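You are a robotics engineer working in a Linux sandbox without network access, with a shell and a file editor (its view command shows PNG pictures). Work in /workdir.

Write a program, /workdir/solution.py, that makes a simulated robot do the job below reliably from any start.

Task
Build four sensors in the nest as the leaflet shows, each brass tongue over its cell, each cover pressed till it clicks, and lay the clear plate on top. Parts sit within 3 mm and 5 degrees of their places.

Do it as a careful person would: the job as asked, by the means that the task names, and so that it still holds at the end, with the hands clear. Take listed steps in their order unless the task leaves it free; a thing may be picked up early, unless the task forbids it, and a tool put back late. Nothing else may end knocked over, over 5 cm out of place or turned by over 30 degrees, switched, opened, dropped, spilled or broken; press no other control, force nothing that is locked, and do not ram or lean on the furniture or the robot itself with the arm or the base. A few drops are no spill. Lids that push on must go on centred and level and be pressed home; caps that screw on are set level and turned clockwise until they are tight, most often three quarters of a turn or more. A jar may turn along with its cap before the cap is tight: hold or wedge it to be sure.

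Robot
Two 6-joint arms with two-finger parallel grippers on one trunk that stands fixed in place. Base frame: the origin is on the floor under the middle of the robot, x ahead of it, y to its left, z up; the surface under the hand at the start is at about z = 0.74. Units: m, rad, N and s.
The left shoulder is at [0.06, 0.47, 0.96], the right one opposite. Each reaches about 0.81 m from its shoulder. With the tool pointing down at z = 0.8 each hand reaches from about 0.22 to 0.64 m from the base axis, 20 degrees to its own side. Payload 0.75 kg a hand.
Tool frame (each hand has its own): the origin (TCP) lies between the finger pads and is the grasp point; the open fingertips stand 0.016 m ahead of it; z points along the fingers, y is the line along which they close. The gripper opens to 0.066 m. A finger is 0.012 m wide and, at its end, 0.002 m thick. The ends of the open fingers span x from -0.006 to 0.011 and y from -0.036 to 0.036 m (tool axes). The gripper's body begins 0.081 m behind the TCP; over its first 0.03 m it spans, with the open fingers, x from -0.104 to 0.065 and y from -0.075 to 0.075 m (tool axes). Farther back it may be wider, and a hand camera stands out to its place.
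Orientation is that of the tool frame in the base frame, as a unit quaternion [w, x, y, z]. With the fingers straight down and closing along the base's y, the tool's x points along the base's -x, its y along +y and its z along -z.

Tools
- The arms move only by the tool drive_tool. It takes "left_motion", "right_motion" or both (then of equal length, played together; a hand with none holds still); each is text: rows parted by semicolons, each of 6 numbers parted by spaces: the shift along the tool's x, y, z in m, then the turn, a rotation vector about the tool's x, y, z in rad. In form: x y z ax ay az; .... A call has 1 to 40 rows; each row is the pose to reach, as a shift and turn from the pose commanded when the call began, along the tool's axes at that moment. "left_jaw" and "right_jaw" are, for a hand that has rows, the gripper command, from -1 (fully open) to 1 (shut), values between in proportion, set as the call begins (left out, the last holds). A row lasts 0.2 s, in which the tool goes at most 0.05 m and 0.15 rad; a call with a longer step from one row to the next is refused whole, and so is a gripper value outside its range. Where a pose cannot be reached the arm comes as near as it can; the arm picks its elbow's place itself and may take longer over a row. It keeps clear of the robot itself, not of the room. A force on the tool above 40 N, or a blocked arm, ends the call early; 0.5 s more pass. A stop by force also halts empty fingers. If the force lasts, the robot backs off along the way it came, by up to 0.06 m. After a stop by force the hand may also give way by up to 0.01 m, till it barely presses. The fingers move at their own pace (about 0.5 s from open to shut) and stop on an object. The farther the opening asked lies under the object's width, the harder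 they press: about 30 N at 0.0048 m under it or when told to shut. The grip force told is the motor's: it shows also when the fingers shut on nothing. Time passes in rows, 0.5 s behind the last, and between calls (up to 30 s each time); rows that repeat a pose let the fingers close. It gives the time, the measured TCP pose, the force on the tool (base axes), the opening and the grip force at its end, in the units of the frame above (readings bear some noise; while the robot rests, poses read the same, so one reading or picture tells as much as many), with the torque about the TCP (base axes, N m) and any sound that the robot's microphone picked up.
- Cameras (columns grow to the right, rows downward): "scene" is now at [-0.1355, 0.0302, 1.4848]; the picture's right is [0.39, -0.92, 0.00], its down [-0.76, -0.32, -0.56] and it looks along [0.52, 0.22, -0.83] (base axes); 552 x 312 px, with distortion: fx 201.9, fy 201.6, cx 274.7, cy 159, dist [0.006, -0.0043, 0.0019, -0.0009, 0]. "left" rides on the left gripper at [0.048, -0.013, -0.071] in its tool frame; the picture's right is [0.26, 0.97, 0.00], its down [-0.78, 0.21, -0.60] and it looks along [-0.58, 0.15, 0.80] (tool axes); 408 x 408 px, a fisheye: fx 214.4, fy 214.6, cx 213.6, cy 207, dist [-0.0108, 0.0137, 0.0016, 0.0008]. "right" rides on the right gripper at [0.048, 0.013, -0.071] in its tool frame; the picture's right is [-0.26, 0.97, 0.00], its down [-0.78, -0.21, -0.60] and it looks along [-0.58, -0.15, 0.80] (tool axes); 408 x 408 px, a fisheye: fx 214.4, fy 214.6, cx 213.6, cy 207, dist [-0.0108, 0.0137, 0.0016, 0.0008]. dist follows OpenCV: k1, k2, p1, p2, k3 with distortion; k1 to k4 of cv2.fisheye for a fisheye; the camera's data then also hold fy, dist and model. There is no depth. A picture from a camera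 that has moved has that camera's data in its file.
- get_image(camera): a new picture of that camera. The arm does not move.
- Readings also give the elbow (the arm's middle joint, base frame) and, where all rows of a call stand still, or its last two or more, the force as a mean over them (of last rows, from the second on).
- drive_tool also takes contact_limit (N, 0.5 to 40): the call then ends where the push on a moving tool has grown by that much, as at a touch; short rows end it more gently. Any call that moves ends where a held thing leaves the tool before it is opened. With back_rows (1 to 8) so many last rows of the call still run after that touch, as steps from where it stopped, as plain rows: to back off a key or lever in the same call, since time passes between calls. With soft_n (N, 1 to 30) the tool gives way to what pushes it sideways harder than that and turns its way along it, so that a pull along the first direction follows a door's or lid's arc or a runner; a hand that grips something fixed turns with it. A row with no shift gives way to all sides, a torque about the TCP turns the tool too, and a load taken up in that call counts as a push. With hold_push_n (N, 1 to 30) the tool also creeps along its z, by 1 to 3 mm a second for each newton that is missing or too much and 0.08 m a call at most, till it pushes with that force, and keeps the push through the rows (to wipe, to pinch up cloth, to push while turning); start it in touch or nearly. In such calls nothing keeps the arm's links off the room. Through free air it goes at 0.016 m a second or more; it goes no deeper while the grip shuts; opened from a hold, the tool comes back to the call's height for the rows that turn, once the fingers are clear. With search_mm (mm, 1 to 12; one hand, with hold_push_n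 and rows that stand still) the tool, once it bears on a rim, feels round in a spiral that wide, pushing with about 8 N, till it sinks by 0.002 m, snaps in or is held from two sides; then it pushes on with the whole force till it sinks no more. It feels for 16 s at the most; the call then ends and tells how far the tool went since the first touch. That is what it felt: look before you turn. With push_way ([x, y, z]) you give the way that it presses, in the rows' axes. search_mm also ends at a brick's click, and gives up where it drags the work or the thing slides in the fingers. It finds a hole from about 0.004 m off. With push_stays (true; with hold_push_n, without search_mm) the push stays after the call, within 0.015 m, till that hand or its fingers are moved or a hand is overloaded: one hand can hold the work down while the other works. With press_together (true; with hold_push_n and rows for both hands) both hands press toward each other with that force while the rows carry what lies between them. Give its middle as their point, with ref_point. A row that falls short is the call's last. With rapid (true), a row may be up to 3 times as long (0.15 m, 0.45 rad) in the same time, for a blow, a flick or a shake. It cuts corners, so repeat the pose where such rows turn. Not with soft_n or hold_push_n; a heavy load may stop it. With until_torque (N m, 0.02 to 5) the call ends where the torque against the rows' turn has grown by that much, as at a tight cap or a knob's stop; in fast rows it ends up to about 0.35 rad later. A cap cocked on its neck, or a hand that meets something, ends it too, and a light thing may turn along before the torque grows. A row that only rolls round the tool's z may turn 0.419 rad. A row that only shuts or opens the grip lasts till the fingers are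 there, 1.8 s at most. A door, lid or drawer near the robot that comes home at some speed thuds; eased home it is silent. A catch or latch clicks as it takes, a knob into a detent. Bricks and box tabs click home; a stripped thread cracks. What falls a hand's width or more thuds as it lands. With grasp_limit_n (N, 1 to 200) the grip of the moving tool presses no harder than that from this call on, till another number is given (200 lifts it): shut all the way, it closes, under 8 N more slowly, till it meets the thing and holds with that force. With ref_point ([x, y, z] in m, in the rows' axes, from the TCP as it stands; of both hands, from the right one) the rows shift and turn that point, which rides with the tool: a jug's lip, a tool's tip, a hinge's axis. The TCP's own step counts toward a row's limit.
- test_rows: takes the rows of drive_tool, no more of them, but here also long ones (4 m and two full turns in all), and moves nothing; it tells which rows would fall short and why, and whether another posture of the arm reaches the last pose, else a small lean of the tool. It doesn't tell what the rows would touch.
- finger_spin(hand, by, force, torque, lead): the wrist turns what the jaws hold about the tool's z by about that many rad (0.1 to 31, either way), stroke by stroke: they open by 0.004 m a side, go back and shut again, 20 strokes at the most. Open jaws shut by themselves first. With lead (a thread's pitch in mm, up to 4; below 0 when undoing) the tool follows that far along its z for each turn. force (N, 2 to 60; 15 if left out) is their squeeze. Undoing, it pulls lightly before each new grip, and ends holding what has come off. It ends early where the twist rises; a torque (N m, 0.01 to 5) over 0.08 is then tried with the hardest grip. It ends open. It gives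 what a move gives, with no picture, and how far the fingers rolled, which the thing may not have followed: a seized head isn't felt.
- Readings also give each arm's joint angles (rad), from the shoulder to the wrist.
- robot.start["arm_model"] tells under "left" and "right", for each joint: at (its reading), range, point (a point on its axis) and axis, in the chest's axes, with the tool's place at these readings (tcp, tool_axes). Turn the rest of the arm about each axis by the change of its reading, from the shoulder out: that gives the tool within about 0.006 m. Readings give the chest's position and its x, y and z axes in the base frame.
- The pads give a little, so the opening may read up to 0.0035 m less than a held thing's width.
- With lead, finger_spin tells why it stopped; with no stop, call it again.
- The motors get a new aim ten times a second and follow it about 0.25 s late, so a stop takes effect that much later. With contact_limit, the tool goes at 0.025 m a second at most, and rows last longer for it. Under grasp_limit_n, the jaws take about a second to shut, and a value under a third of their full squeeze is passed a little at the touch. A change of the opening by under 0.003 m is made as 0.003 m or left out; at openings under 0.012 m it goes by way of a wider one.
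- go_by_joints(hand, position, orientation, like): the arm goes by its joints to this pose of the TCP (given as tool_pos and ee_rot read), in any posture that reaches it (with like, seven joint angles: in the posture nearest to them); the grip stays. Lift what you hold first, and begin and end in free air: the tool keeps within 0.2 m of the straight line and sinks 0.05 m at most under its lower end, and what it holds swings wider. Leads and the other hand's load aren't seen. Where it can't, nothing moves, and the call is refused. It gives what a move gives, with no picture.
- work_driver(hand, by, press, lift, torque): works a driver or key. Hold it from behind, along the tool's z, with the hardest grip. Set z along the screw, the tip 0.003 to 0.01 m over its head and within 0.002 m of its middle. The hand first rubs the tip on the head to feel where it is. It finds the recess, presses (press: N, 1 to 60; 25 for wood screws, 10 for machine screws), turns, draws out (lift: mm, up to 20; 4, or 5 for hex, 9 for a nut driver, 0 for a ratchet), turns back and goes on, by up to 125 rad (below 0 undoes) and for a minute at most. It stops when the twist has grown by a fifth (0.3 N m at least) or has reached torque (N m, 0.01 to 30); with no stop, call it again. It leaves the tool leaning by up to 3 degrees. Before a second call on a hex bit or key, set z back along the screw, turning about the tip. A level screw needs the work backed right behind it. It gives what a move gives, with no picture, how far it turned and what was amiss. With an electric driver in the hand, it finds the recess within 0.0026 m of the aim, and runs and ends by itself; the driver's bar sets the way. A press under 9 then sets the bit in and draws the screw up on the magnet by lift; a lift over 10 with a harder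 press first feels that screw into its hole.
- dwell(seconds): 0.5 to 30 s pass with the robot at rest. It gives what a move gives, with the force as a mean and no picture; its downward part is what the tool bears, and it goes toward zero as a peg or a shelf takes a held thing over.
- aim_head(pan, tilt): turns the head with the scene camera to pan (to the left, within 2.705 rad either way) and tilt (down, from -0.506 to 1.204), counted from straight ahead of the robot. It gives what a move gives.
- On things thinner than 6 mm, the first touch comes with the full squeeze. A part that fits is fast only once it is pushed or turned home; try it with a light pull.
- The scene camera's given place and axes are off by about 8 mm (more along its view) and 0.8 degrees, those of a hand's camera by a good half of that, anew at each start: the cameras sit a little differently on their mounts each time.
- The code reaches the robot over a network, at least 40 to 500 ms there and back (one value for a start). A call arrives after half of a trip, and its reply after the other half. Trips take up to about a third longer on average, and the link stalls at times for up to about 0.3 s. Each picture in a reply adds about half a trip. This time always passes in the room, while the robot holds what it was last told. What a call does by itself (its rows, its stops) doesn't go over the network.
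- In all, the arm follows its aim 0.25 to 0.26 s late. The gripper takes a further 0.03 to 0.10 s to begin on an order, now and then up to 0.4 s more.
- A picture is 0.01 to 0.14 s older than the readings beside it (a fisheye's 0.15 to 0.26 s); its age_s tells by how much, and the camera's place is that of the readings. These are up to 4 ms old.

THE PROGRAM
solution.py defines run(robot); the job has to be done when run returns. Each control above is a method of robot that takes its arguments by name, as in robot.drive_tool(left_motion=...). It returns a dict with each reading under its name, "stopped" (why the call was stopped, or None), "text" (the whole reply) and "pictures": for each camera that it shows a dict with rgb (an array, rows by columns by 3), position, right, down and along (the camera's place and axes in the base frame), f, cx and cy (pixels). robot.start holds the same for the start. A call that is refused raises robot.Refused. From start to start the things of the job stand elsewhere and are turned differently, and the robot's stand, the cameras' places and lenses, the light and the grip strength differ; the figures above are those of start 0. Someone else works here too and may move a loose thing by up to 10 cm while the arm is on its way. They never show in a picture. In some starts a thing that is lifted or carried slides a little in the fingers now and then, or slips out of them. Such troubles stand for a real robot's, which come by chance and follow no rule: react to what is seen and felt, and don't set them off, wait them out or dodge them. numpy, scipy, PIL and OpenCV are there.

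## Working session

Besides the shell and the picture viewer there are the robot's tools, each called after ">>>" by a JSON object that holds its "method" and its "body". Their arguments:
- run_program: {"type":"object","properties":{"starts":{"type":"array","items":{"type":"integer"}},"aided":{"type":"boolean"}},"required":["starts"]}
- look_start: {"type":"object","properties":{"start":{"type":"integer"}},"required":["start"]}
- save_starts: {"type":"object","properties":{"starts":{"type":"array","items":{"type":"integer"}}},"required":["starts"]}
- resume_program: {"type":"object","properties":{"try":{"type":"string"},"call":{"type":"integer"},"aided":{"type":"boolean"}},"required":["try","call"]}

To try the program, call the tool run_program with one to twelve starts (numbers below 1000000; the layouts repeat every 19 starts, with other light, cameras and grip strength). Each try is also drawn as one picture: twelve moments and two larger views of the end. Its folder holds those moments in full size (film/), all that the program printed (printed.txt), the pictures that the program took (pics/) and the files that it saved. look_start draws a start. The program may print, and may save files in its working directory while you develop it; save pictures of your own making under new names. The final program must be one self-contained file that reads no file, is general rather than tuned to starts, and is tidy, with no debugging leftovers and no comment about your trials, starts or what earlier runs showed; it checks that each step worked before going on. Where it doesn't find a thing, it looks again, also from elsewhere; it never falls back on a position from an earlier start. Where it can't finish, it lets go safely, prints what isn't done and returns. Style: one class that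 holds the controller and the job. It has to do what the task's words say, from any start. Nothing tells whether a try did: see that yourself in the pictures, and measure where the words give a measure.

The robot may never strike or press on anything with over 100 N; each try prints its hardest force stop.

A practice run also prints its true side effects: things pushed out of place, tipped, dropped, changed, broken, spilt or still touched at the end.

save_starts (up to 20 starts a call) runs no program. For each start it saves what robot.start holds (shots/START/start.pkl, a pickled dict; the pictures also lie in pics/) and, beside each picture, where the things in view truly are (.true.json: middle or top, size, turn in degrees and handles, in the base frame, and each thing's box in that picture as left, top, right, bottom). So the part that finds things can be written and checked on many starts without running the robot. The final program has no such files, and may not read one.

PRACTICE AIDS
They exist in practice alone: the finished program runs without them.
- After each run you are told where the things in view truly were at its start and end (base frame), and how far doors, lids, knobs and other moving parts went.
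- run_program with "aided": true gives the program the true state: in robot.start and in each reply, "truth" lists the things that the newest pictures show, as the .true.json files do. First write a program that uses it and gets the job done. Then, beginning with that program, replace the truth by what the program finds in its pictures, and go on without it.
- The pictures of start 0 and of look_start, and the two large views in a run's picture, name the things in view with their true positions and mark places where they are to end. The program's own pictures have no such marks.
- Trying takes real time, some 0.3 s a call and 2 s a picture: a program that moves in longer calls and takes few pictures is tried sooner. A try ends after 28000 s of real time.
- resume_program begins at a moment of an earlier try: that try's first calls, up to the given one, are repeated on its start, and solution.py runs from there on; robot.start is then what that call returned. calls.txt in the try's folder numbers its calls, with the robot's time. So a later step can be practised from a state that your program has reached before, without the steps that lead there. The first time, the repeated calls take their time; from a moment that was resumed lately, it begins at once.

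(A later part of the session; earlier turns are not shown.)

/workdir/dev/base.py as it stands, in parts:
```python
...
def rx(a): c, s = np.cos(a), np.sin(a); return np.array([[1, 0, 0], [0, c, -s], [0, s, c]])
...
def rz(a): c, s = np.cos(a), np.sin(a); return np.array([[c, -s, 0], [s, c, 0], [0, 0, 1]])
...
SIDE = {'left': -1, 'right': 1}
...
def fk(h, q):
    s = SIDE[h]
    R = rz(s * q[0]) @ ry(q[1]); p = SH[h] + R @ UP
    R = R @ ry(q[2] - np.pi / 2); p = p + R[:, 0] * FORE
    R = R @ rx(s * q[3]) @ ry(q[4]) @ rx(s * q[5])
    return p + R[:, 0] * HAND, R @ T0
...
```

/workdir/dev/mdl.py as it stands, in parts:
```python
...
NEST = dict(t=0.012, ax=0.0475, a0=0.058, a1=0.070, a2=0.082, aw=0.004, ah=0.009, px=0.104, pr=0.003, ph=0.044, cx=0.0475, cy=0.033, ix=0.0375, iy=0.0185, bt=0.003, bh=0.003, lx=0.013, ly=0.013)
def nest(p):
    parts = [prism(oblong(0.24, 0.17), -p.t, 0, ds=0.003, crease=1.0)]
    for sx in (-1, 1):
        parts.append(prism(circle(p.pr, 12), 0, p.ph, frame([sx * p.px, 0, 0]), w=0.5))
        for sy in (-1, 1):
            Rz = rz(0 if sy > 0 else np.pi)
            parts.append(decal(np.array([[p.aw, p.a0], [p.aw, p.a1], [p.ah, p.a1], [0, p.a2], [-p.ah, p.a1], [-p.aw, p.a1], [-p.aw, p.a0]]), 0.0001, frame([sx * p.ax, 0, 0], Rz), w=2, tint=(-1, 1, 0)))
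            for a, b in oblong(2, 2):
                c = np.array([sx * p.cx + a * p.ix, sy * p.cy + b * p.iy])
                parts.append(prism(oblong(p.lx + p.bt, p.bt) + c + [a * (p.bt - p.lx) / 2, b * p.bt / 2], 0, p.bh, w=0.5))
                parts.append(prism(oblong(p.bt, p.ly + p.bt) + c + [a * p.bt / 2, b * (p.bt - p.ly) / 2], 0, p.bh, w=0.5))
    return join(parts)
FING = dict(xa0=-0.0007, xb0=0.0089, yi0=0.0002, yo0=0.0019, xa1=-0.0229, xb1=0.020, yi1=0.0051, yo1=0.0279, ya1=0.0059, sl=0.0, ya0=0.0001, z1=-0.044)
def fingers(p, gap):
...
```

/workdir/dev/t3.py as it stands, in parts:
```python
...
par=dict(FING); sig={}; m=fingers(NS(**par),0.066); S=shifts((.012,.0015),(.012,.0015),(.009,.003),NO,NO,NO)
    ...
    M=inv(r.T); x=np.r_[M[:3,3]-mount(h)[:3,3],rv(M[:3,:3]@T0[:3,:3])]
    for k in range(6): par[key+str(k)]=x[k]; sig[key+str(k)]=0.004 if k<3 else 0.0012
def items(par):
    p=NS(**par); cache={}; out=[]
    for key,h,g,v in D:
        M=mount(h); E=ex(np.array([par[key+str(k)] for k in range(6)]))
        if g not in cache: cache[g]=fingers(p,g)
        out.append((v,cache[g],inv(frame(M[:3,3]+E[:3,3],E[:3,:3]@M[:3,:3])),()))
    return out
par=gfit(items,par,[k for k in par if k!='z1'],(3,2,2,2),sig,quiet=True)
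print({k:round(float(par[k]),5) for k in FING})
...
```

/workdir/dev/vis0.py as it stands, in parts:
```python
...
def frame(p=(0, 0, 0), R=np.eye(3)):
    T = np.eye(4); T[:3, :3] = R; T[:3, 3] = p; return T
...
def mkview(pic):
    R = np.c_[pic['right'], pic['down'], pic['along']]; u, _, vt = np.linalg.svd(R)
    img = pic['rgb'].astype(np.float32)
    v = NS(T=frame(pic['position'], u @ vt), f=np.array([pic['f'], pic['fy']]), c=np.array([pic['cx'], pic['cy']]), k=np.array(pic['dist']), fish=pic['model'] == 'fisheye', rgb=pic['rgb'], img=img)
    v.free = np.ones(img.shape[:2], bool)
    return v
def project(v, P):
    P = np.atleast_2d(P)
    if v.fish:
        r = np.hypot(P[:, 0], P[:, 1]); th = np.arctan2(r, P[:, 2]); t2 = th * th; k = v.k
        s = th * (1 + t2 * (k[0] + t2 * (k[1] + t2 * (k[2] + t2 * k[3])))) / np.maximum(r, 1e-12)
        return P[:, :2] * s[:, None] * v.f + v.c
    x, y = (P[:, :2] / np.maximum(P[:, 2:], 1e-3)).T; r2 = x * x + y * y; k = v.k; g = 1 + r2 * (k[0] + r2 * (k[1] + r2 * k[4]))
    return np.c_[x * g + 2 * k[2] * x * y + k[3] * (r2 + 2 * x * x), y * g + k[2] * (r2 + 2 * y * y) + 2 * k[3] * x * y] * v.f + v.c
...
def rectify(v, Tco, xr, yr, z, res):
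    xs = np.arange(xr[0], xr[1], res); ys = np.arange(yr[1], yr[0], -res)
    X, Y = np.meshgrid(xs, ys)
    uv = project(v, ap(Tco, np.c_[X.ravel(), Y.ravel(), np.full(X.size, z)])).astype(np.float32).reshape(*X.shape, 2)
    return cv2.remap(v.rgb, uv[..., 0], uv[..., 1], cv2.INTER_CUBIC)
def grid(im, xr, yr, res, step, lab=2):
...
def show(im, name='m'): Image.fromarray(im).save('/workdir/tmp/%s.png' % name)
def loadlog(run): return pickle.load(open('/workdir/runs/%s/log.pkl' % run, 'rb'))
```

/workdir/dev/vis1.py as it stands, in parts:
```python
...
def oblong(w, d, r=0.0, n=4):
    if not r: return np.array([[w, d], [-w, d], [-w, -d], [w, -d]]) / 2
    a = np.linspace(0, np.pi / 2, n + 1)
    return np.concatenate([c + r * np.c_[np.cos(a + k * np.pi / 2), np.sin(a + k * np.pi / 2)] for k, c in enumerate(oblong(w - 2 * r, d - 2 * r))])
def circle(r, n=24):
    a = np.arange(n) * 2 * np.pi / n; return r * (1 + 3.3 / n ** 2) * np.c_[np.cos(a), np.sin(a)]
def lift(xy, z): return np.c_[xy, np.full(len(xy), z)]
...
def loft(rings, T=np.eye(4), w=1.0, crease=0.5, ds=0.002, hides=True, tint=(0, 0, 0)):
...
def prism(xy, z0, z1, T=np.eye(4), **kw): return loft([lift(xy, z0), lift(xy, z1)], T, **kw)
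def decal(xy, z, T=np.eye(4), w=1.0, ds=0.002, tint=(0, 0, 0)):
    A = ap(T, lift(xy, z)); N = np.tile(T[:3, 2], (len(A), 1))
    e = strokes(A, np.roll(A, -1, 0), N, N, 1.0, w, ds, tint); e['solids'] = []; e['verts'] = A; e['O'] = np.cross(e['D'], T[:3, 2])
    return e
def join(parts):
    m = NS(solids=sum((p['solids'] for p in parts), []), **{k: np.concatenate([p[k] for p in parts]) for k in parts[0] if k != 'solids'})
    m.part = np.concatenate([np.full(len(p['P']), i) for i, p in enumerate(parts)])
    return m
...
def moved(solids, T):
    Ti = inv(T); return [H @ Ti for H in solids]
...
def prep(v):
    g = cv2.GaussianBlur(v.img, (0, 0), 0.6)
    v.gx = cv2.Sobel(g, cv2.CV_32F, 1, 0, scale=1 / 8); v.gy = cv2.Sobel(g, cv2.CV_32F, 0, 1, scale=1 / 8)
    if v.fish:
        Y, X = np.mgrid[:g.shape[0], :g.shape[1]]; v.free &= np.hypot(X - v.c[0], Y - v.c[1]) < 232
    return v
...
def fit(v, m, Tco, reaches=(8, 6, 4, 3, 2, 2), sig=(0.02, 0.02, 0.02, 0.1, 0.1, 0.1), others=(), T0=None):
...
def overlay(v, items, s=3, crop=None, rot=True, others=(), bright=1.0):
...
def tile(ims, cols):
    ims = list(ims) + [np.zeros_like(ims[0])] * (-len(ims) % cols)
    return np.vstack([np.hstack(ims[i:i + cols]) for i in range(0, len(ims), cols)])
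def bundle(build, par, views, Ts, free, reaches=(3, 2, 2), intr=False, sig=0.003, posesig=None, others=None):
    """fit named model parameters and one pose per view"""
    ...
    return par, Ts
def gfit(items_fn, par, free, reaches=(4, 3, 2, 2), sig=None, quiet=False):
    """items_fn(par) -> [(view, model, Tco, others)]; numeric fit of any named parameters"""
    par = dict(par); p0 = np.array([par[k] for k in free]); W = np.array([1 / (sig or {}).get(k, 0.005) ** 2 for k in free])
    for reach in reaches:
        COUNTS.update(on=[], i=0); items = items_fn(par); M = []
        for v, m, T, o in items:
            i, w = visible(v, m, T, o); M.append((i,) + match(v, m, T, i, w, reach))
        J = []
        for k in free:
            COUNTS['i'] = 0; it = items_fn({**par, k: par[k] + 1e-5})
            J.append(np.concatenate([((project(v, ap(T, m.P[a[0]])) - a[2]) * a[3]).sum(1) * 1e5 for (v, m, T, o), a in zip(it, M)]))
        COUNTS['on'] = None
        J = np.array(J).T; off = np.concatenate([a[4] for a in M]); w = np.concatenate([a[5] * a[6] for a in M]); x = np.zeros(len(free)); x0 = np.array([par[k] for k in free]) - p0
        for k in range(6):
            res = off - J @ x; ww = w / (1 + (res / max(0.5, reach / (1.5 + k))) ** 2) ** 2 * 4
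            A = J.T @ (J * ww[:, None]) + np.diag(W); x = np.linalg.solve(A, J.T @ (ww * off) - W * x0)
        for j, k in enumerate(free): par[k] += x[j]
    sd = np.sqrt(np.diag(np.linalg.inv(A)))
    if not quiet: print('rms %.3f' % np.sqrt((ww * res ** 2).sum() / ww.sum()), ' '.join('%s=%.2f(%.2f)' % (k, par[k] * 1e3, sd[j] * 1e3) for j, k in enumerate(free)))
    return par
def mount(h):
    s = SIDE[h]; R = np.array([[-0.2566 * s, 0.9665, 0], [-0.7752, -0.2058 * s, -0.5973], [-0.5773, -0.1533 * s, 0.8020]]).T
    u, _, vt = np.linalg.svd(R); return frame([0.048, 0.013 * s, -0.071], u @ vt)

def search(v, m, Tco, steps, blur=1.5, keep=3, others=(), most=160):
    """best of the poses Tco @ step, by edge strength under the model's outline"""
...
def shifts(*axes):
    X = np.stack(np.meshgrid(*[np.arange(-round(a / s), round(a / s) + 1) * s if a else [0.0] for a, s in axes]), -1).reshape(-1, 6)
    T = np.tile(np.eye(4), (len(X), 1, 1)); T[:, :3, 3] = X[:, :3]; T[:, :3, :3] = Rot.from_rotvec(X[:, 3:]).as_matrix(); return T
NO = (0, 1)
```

View /workdir/tmp/m.png

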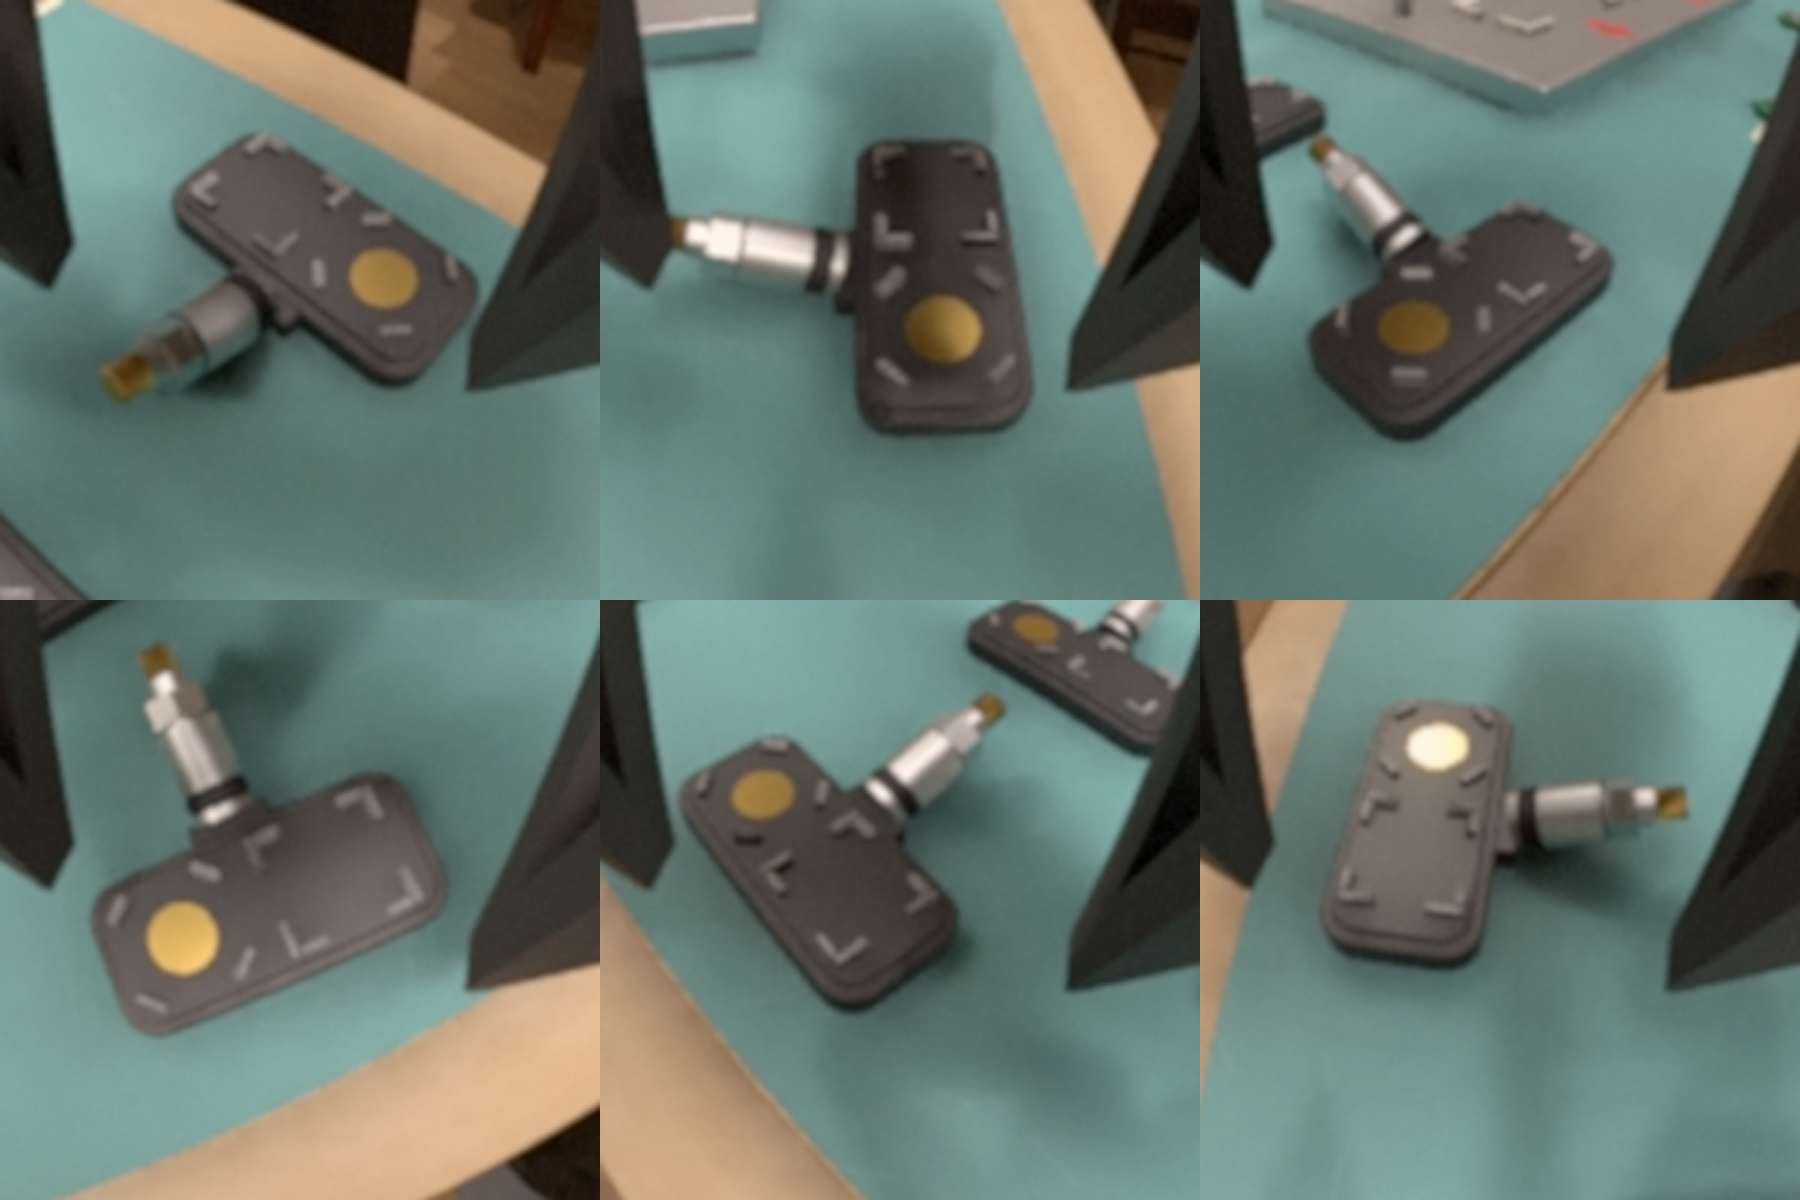

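View /workdir/tmp/m2.png

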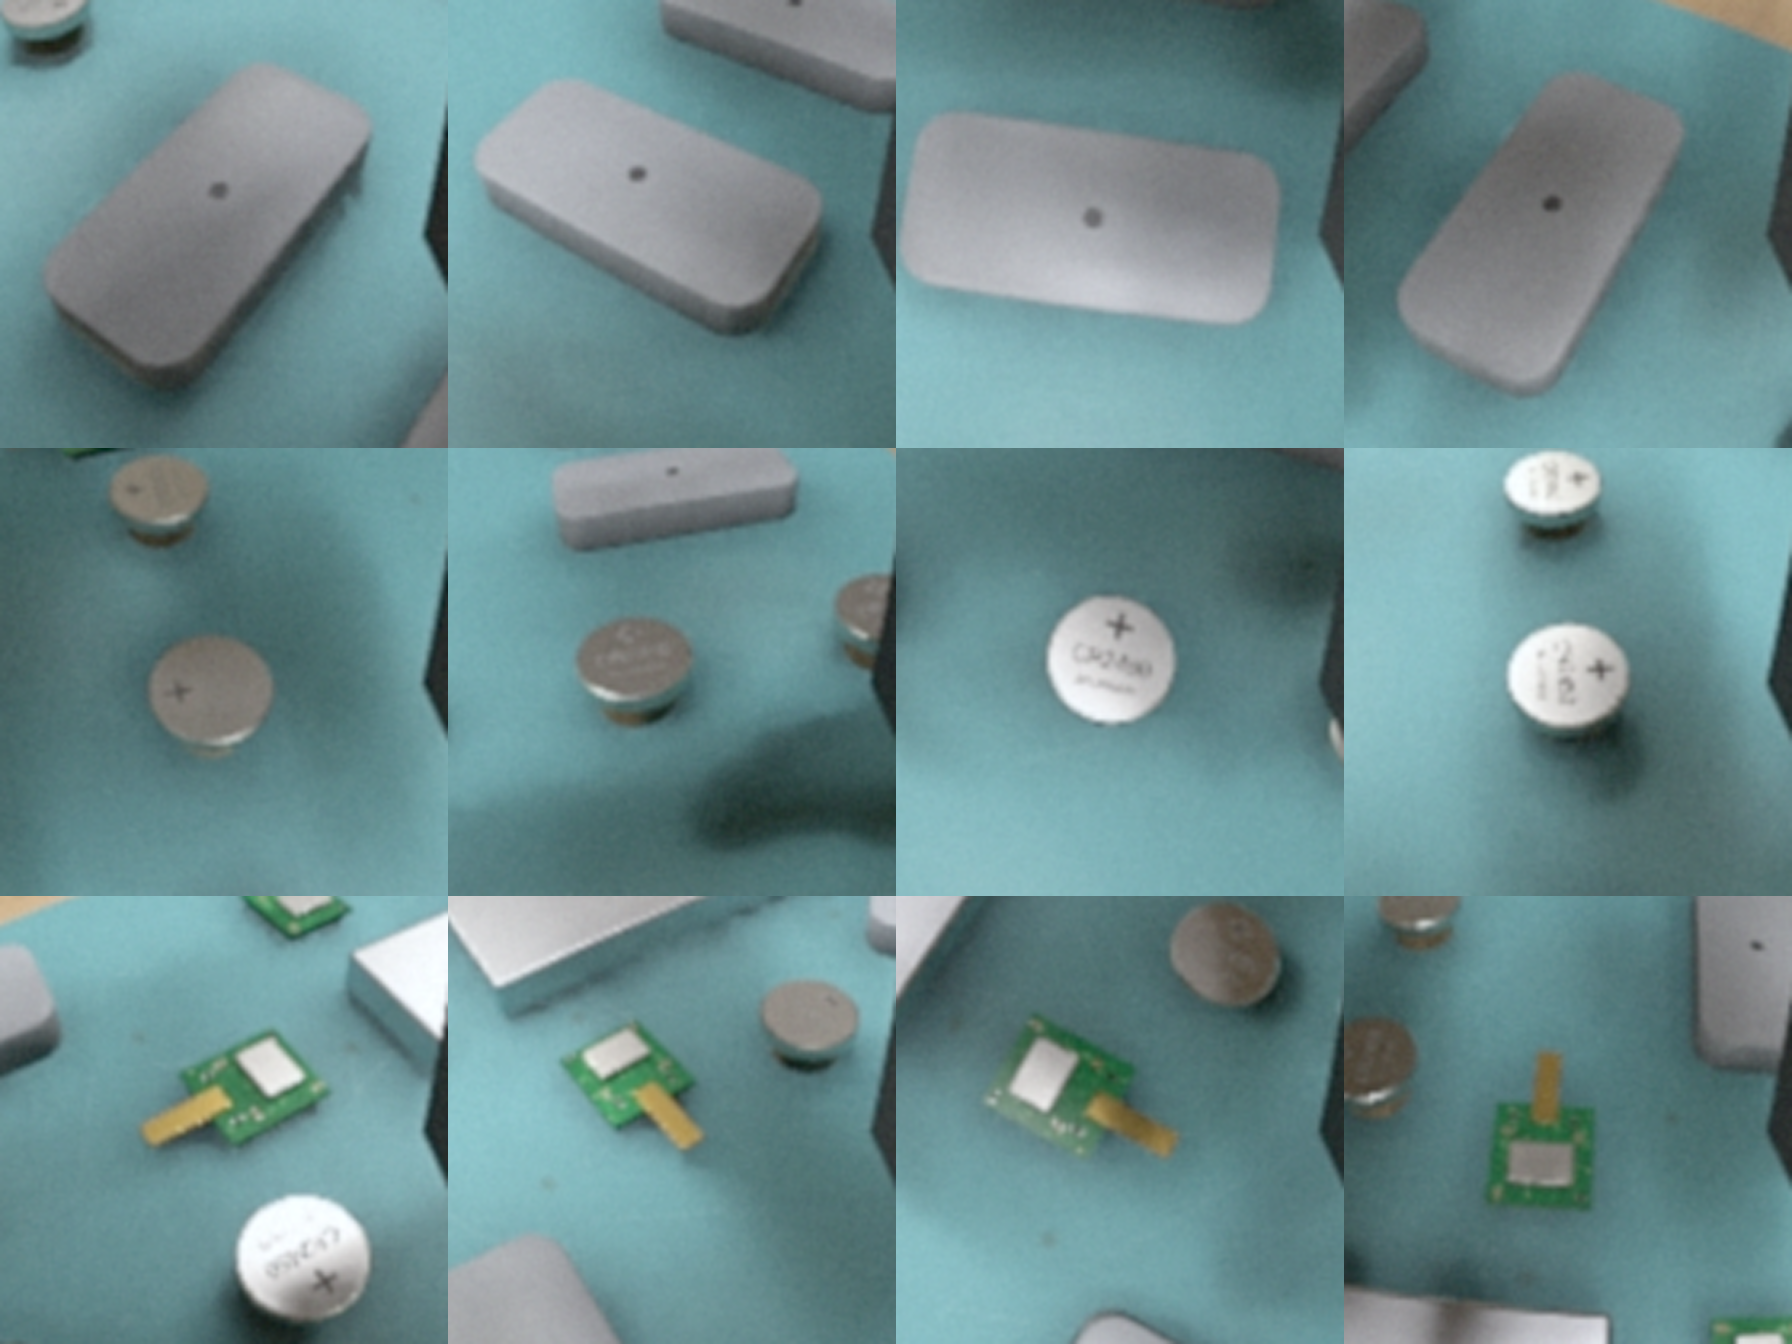

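```bash
cd /workdir/dev; python3 - <<'EOF'
s=open('vis1.py').read()
s=s.replace("sig=None, quiet=False):","sig=None, quiet=False, centre={}):").replace("p0 = np.array([par[k] for k in free]); W = np.array([1 / (sig","p0 = np.array([centre.get(k, par[k]) for k in free]); W = np.array([1 / (sig")
open('vis1.py','w').write(s)
EOF
sed -i 's/0.004 if k<3 else 0.0012/0.004 if k<3 else 0.004/; s/sig,quiet=True/sig,quiet=True,centre={k:0 for k in sig}/' t3.py; python3 t3.py | head -9
```

```text
{'xa0': -0.00168, 'xb0': 0.0079, 'yi0': 0.00026, 'yo0': 0.00187, 'xa1': -0.02334, 'xb1': 0.01979, 'yi1': 0.0051, 'yo1': 0.02812, 'ya1': 0.00602, 'sl': -0.00052, 'ya0': 3e-05, 'z1': -0.044}
l s0 [ 1.0217 -2.392   1.8344 -4.808  -2.4484 -2.0436] 
 mean [ 0.7707  0.615  -2.6561 -1.8353  0.3299 -1.4314] 
 sd [2.8156 3.2014 5.3809 2.7836 3.0133 3.7597] 
 max [ 5.1819  7.7897 10.8602  6.9571  4.7209  8.541 ]
r s0 [-7.4111 -3.8222  1.6473  0.878  -9.569   0.5294] 
 mean [-0.6861 -0.8389  0.6047 -0.896  -0.4059  1.2238] 
 sd [4.8628 2.7343 5.0325 3.6834 3.9765 3.3555] 
 max [9.6319 5.8702 8.9421 7.7119 9.569  7.5635]
```

```bash
cd /workdir/dev; python3 - <<'EOF'
import re
s=open('mdl.py').read()
s=re.sub(r"FING = dict\(.*\)\n","FING = dict(xa0=-0.0017, xb0=0.0079, yi0=0.0002, yo0=0.0019, xa1=-0.0233, xb1=0.0198, yi1=0.0055, yo1=0.0281, ya1=0.006, sl=-0.0005, ya0=0.0001, z1=-0.044)\n",s)
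s=re.sub(r"NEST = dict\(.*\)\n","NEST = dict(t=0.012, ax=0.0475, a0=0.0579, a1=0.0696, a2=0.0818, aw=0.0039, ah=0.0093, px=0.103, pr=0.0036, ph=0.042, cx=0.0475, cy=0.0334, ix=0.037, iy=0.018, bt=0.003, bh=0.005, lx=0.013, ly=0.013)\n",s)
s=s.replace("ds=0.003, crease=1.0)]","ds=0.003, crease=1.0)]\n    parts[0]['rim'] *= parts[0]['P'][:, 2] > -1e-4; parts[0]['crease'] *= parts[0]['P'][:, 2] > -1e-4")
s+='''
SHELL = dict(w=0.072, d=0.034, r=0.007, h0=0.006, w1=0.067, d1=0.029, r1=0.005, h1=0.008, gx=-0.018, gr=0.007, rr=0.0135, rl=0.006, rt=0.0012, rh=0.003,
             mx=0.016, mix=0.013, miy=0.0125, ml=0.006, mh=0.003, sy=0.019, sz=0.008, sa=0.35, s1=0.022, sr=0.0062, s2=0.030, sr2=0.005, s3=0.036, sr3=0.003, s4=0.042, bw=0.016, bd=0.004, bh=0.009)
GOLD = (-1, 0, 1)
def shell(p):
    parts = [prism(oblong(p.w, p.d, p.r), 0, p.h0, crease=0.3), prism(oblong(p.w1, p.d1, p.r1), p.h0, p.h1, w=0.3),
             decal(circle(p.gr) + [p.gx, 0], p.h1 + 1e-4, w=2, tint=GOLD)]
    for k, (a, b) in enumerate(oblong(2, 2)):
        parts.append(prism(oblong(p.rt, p.rl) + [p.rr, 0], p.h1, p.h1 + p.rh, frame([p.gx, 0, 0], rz(np.pi / 4 + k * np.pi / 2)), w=0.3))
        c = np.array([p.mx + a * p.mix, b * p.miy])
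        parts.append(prism(oblong(p.ml + p.rt, p.rt) + c + [a * (p.rt - p.ml) / 2, b * p.rt / 2], p.h1, p.h1 + p.mh, w=0.3))
        parts.append(prism(oblong(p.rt, p.ml + p.rt) + c + [a * p.rt / 2, b * (p.rt - p.ml) / 2], p.h1, p.h1 + p.mh, w=0.3))
    parts.append(prism(oblong(p.bw, 0.004) + [0, p.d / 2 + p.bd - 0.002], 0.001, p.bh, w=0.3))
    S = frame([0, p.sy, p.sz], rx(p.sa - np.pi / 2))
    parts += [prism(circle(p.sr, 16), 0.002, p.s1, S, w=0.7, crease=0), prism(circle(p.sr2, 12), p.s1, p.s2, S, w=0.3, crease=0), prism(circle(p.sr3, 12), p.s2, p.s4, S, w=0.7, crease=0)]
    return join(parts)
COVER = dict(w=0.072, d=0.034, r=0.007, h=0.012, dr=0.0015)
def cover(p):
    return join([prism(oblong(p.w, p.d, p.r), 0, p.h, crease=0.7), decal(circle(p.dr, 8), p.h + 1e-4, w=2, tint=(0.33, 0.33, 0.33))])
CELL = dict(r=0.01225, h=0.005, r0=0.012)
def cell(p):
    return join([loft([lift(circle(p.r0), 0), lift(circle(p.r), p.h)], crease=1.0)])
MODULE = dict(w=0.024, d=0.023, h=0.002, sx=0.003, sw=0.010, sd=0.014, sh=0.0045, t0=-0.007, t1=-0.029, tw=0.006, tz=0.008, tt=0.0008, sy=0.0)
GREEN = (0, -1, 1)
def module(p):
    return join([prism(oblong(p.w, p.d), 0, p.h, crease=0.0), prism(oblong(p.sw, p.sd) + [p.sx, p.sy], p.h, p.sh, crease=0.5),
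                 prism(oblong(p.t0 - p.t1, p.tw) + [(p.t0 + p.t1) / 2, 0], p.tz - p.tt, p.tz, crease=0, tint=GOLD)])
PLATE = dict(w=0.228, d=0.08, h=0.012, kr=0.012, kh=0.034, hx=0.103, hr=0.005)
def plate(p):
    return join([prism(oblong(p.w, p.d), 0, p.h, hides=False, ds=0.004, crease=1.0), prism(circle(p.kr), p.h, p.kh, crease=0.3, w=2)] + [decal(circle(p.hr, 12) + [s * p.hx, 0], p.h) for s in (-1, 1)])
'''
open('mdl.py','w').write(s)
EOF
cat > t4.py <<'EOF'
from mdl import *
L=loadlog('005_start0'); V=[prep(mkview(l['pic'])) for l in L]
MO={'left':np.array([1.02,-2.39,1.83,-4.8,-2.4,-2.0])*1e-3,'right':np.array([-7.41,-3.82,1.65,.9,-9.6,.5])*1e-3}
M={h:frame(mount(h)[:3,3]+x[:3],ex(x)[:3,:3]@mount(h)[:3,:3]) for h,x in MO.items()}
def qof(l): return np.delete(np.array(l['last'][l['cam']+'_joint angles']),2)
def cam(l,off): return frame(*fk(l['cam'],qof(l)+off))@M[l['cam']]
FM=fingers(NS(**FING),0.0675)
O=[moved(FM.solids,inv(M[l['cam']])) for l in L]
mn=nest(NS(**NEST)); Tn=frame([0.457,0.038,0.763],rz(np.radians(-88)))
if __name__=='__main__':
  OFF={}
  obs={'left':[(np.delete(d[0]['left_joint angles'],2),d[3]) for d in pickle.load(open('/workdir/tmp/t1.pkl','rb'))],'right':[]}
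  for j in (24,25,26,27,72):
    T=inv(cam(L[j],0))@Tn
    r=max((fit(V[j],mn,t,(12,8,6,4,3,2,2),others=O[j]) for t in search(V[j],mn,T,shifts((.03,.004),(.03,.004),NO,NO,NO,(.06,.03)),2.5,5,O[j])),key=lambda r:r.score); print(j,r.score)
    obs['right'].append((qof(L[j]),r.T))
  for h in SIDE:
    def res(x): return np.r_[np.concatenate([lg(inv(T)@inv(frame(*fk(h,q+x[:6]))@M[h])@Tn@ex(x[6:]))/([5e-4]*3+[3e-3]*3) for q,T in obs[h]]),x[:6]/.05,x[6:]/[.0004,.0004,.004,.001,.001,.004]]
    r=least_squares(res,np.zeros(12)); print(h,r.x*1e3,np.sqrt(np.mean(r.fun**2))); OFF[h]=r.x[:6]
  pickle.dump(OFF,open('/workdir/tmp/off0.pkl','wb'))
EOF
python3 t4.py; cat > t5.py <<'EOF'
from t4 import *
import sys
OFF=pickle.load(open('/workdir/tmp/off0.pkl','rb'))
def pose(x,y,z,deg,dx=0,dy=0): return frame([x,y,z],rz(np.radians(deg)))@frame([dx,dy,0])
JOBS=dict(shell=(shell,SHELL,pose(.347,.238,.751,-92,0,-.0205),('w','d')),cover=(cover,COVER,pose(.516,-.276,.751,-88),('w',)),cell=(cell,CELL,pose(.44,-.254,.759,0),('r',)),
  module=(module,MODULE,pose(.394,-.13,.751,93,.0085),('d',)),plate=(plate,PLATE,pose(.56,.31,.759,-88),('w',)))
ims=[]
for name in sys.argv[1:]:
    build,par,Tw,fixed=JOBS[name]; m=build(NS(**par)); I=[i for i,l in enumerate(L) if l['tag']==name]; Ts=[]
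    for i in I:
        T=inv(cam(L[i],OFF[L[i]['cam']]))@Tw; s=[.004,.004,.002,.008,.008,.015]
        r=max((fit(V[i],m,t,(4,3,2,2),s,O[i],T) for t in search(V[i],m,T,shifts((.006,.001),(.006,.001),NO,NO,NO,NO),1.2,3,O[i])),key=lambda r:r.score); Ts.append(r.T)
    par,Ts=bundle(build,par,[V[i] for i in I],Ts,[k for k in par if k not in fixed],(3,3,2,2,2,1.5),posesig=[.002]*3+[.001]*3,others=[O[i] for i in I],sig=0.002 if name!='shell' else np.float64(0.002))
    for i,T in zip(I,Ts): print((lg(inv(Tw)@cam(L[i],OFF[L[i]['cam']])@T)*1e3).round(1)[:3],end=' ')
    print(); m=build(NS(**par)); pickle.dump((par,I,Ts),open('/workdir/tmp/%s.pkl'%name,'wb'))
    r={'shell':75,'cover':75,'cell':30,'module':45,'plate':150}[name]
    ims+=[overlay(V[I[k]],[(m,Ts[k])],225/r,(project(V[I[k]],ap(Ts[k],m.verts.mean(0)))[0],r),others=O[I[k]],bright=1.4) for k in (1,3,4,6)]
show(tile(ims,4))
EOF
python3 t5.py shell module cell
```

```text
24 0.5301694586088
25 0.5003445691128724
26 0.5523622179717188
27 0.5545898213222705
72 0.5419126809023087
left [ 37.3875  -2.8449  -0.0698 -62.9129 -30.2083  19.0277   2.0247   2.1436   2.9388  -2.5728   1.4561 -17.9994] 1.8223376795942132
right [-14.1904   0.6071  -5.9077  27.2709  31.2548  -2.1606   0.0712  -0.327    0.8825   1.4727  -0.9376 -13.1051] 1.125685287084048
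rms 0.176 r=7.96(0.12) h0=6.38(0.13) w1=66.95(0.29) d1=29.16(0.15) r1=5.16(0.58) h1=9.06(0.11) gx=-17.58(0.05) gr=7.15(0.02) rr=12.91(0.09) rl=5.93(0.59) rt=-0.02(0.09) rh=2.74(0.24) mx=16.05(0.08) mix=12.73(0.09) miy=12.74(0.09) ml=7.28(0.39) mh=3.15(0.14) sy=18.64(0.12) sz=5.62(0.16) sa=350.22(1.94) s1=22.32(0.21) sr=6.66(0.06) s2=29.43(0.21) sr2=6.27(0.14) s3=36.00(2.00) sr3=3.34(0.07) s4=43.58(0.71) bw=17.57(0.44) bd=4.16(0.24) bh=6.53(0.50)
[-2.6  2.3  2. ] [-0.5  2.2  2.3] [-0.8  2.2  2.3] [-1.7  3.2  2. ] [-1.   3.2  3.8] [-3.   3.6  2.1] [-2.3  3.8  2.8] [-2.   3.2  3.2] [-1.7  2.7  2.9] 
rms 0.211 w=25.90(0.14) h=2.60(0.22) sx=4.05(0.08) sw=9.80(0.11) sd=13.72(0.15) sh=5.23(0.21) t0=-8.01(0.14) t1=-28.14(0.16) tw=6.02(0.14) tz=3.60(0.24) tt=0.92(0.29) sy=-0.14(0.07)
[-1.   2.7  2. ] [-0.1  2.7  2.5] [0.1 2.6 1.6] [1.1 1.2 0.8] [-1.   1.8  2.3] [-1.2  1.9  3. ] [-1.9  0.4  0.7] [-2.6  2.6  1.7] [-0.6  2.9  2.9] 
rms 0.134 h=4.76(0.63) r0=9.70(0.35)
[-2.5 -1.  -1.4] [-2.6 -1.2  0.4] [-0.2 -3.8 -3.5] [-2.8 -0.4  1.5] [-1.5 -0.7 -2.5] [-1.5  1.1 -0.6] [-1.8  1.3 -1.5] [-3.4  0.8 -1.6] [-4.5  0.5 -2. ] 
```

View /workdir/tmp/m.png

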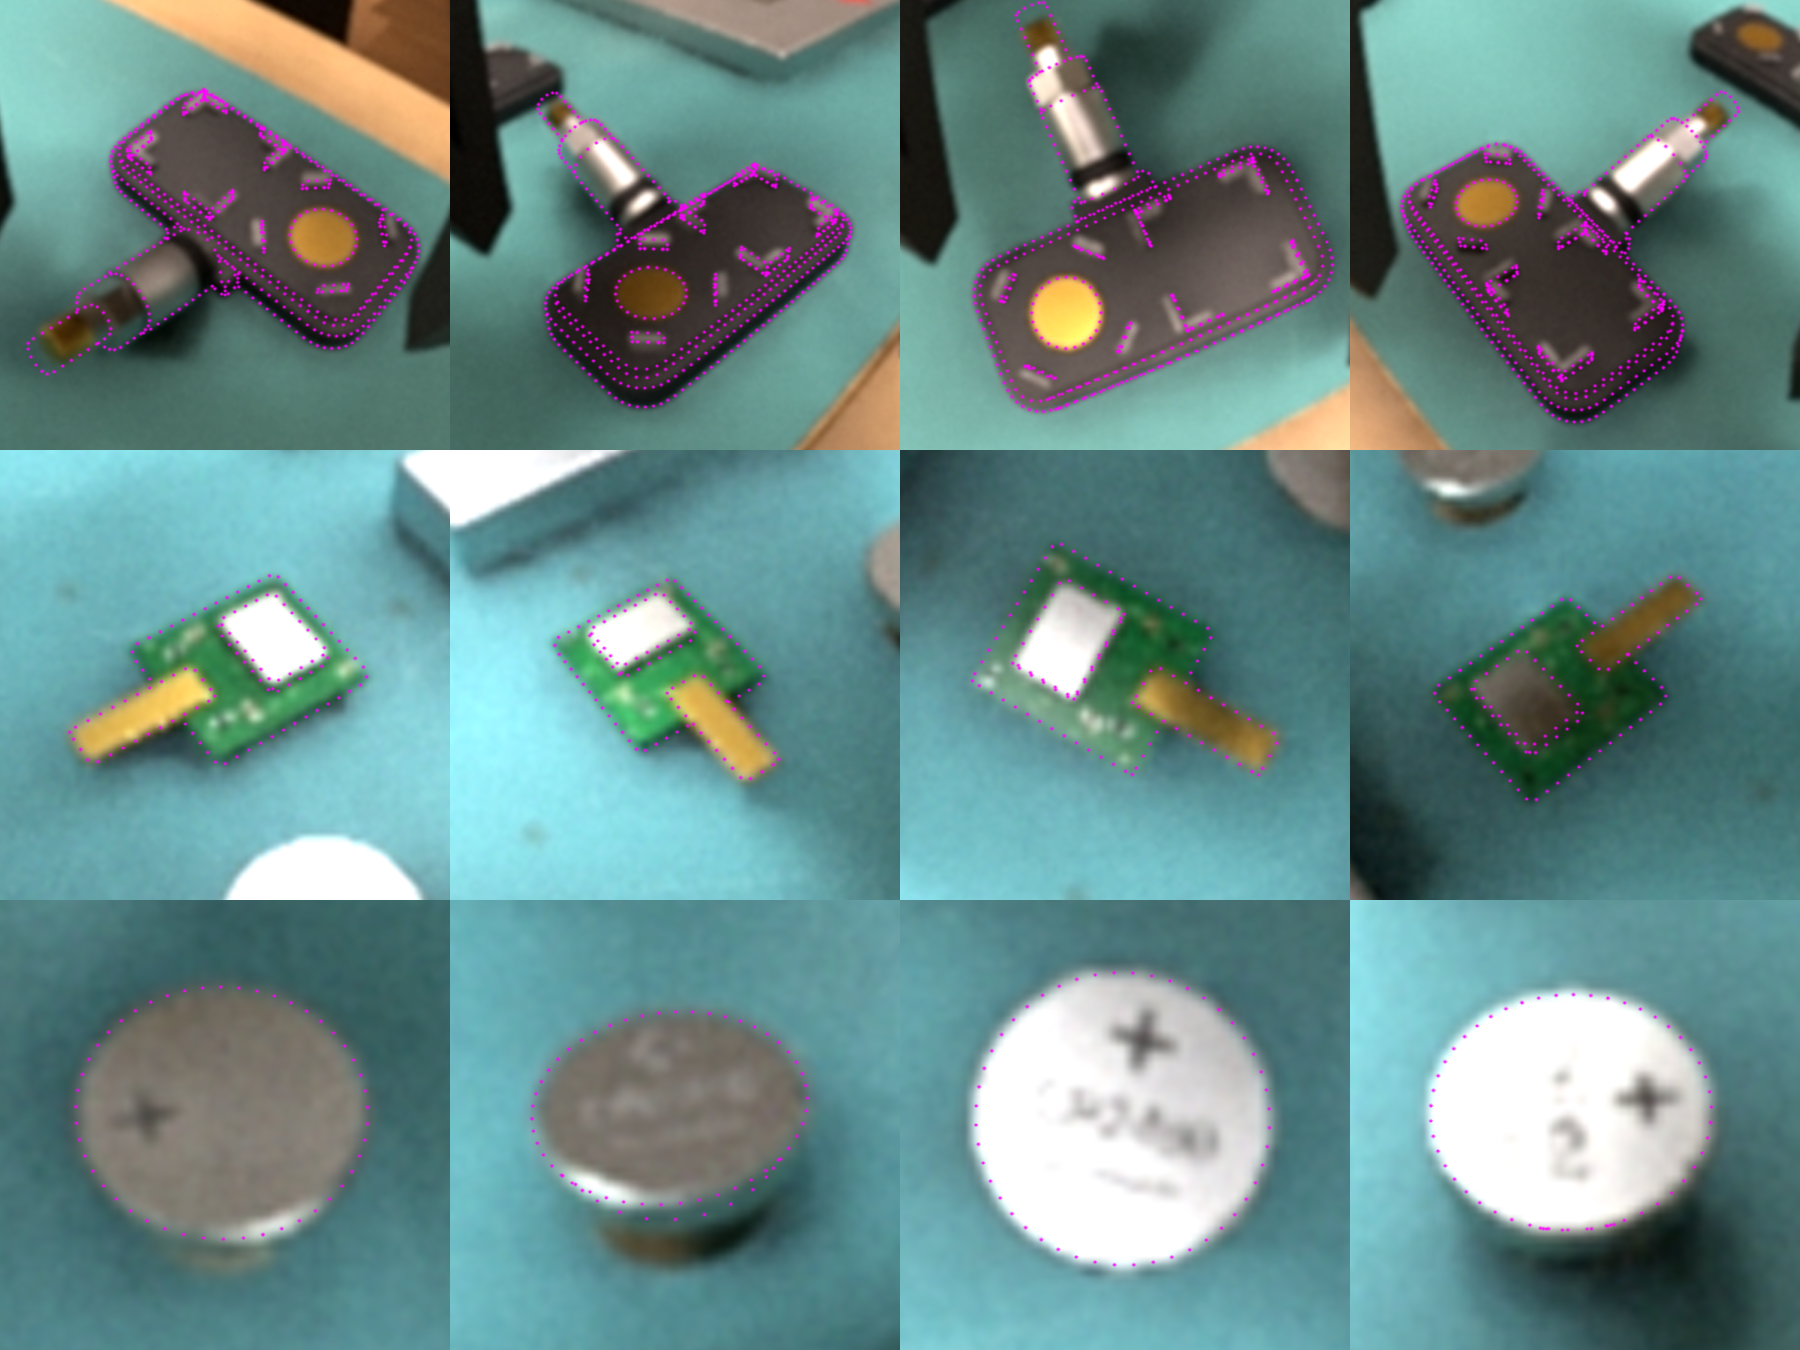

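```bash
cd /workdir/dev; cat > t6.py <<'EOF'
from t4 import *
par,I,Ts=pickle.load(open('/workdir/tmp/shell.pkl','rb'))
xr,yr=(-.04,.04),(-.02,.02); res=0.00009
out=[]
for z in (0.009,0.0115):
    a=np.mean([rectify(V[i],T,xr,yr,z,res)/np.median(rectify(V[i],T,(-.03,.03),(-.015,.015),z,.001)) for i,T in zip(I,Ts)],0)
    out.append(grid(np.clip(a*90,0,255).astype(np.uint8),xr,yr,res,0.002,2))
top=np.hstack(out)
im=np.array(Image.open('/workdir/runs/003_start0/pics/037_right.png').convert('RGB'))[::-1,::-1]
b=cv2.resize((255*(im[70:170,70:210]/255.)**.6).astype(np.uint8),None,fx=6.3,fy=6.3,interpolation=cv2.INTER_CUBIC)
im=np.array(Image.open('/workdir/runs/003_start0/pics/050_right.png').convert('RGB'))[::-1,::-1]
c=cv2.resize((255*(im/255.)**.6).astype(np.uint8),(630,630),interpolation=cv2.INTER_CUBIC)
bot=np.zeros((630,top.shape[1],3),np.uint8); bot[:,:b.shape[1]]=b; bot[:,900:1530]=c
show(np.vstack([top,bot]))
EOF
python3 t6.py; python3 t5.py cover plate >/tmp/o; cat /tmp/o; cp ../tmp/m.png ../tmp/m2.png; python3 t6.py
```

```text
rms 0.143 d=33.89(0.05) r=7.92(0.11) h=11.89(0.11) dr=1.81(0.05)
[ 0.9 -3.4  1. ] [ 0.9 -2.3  2. ] [ 0.8 -2.2  1.8] [ 0.7 -2.6  1.5] [ 1.4 -3.2  1.6] [ 0.7 -3.3  2. ] [ 1.3 -3.5  1.3] [ 1.1 -3.9  0.6] [ 1.  -2.9  2.1] 
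rms 0.191 d=79.99(0.07) h=11.95(0.18) kr=12.47(0.06) kh=35.95(0.22) hx=101.91(0.12) hr=5.14(0.08)
[1.3 3.1 0.2] [5.5 4.2 0.7] [0.7 3.7 4. ] [5.  0.5 0.2] [ 5.   5.2 -3.7] [3.8 3.8 2.8] [5.2 4.3 0.5] [ 6.9  4.3 -1.5] 
```

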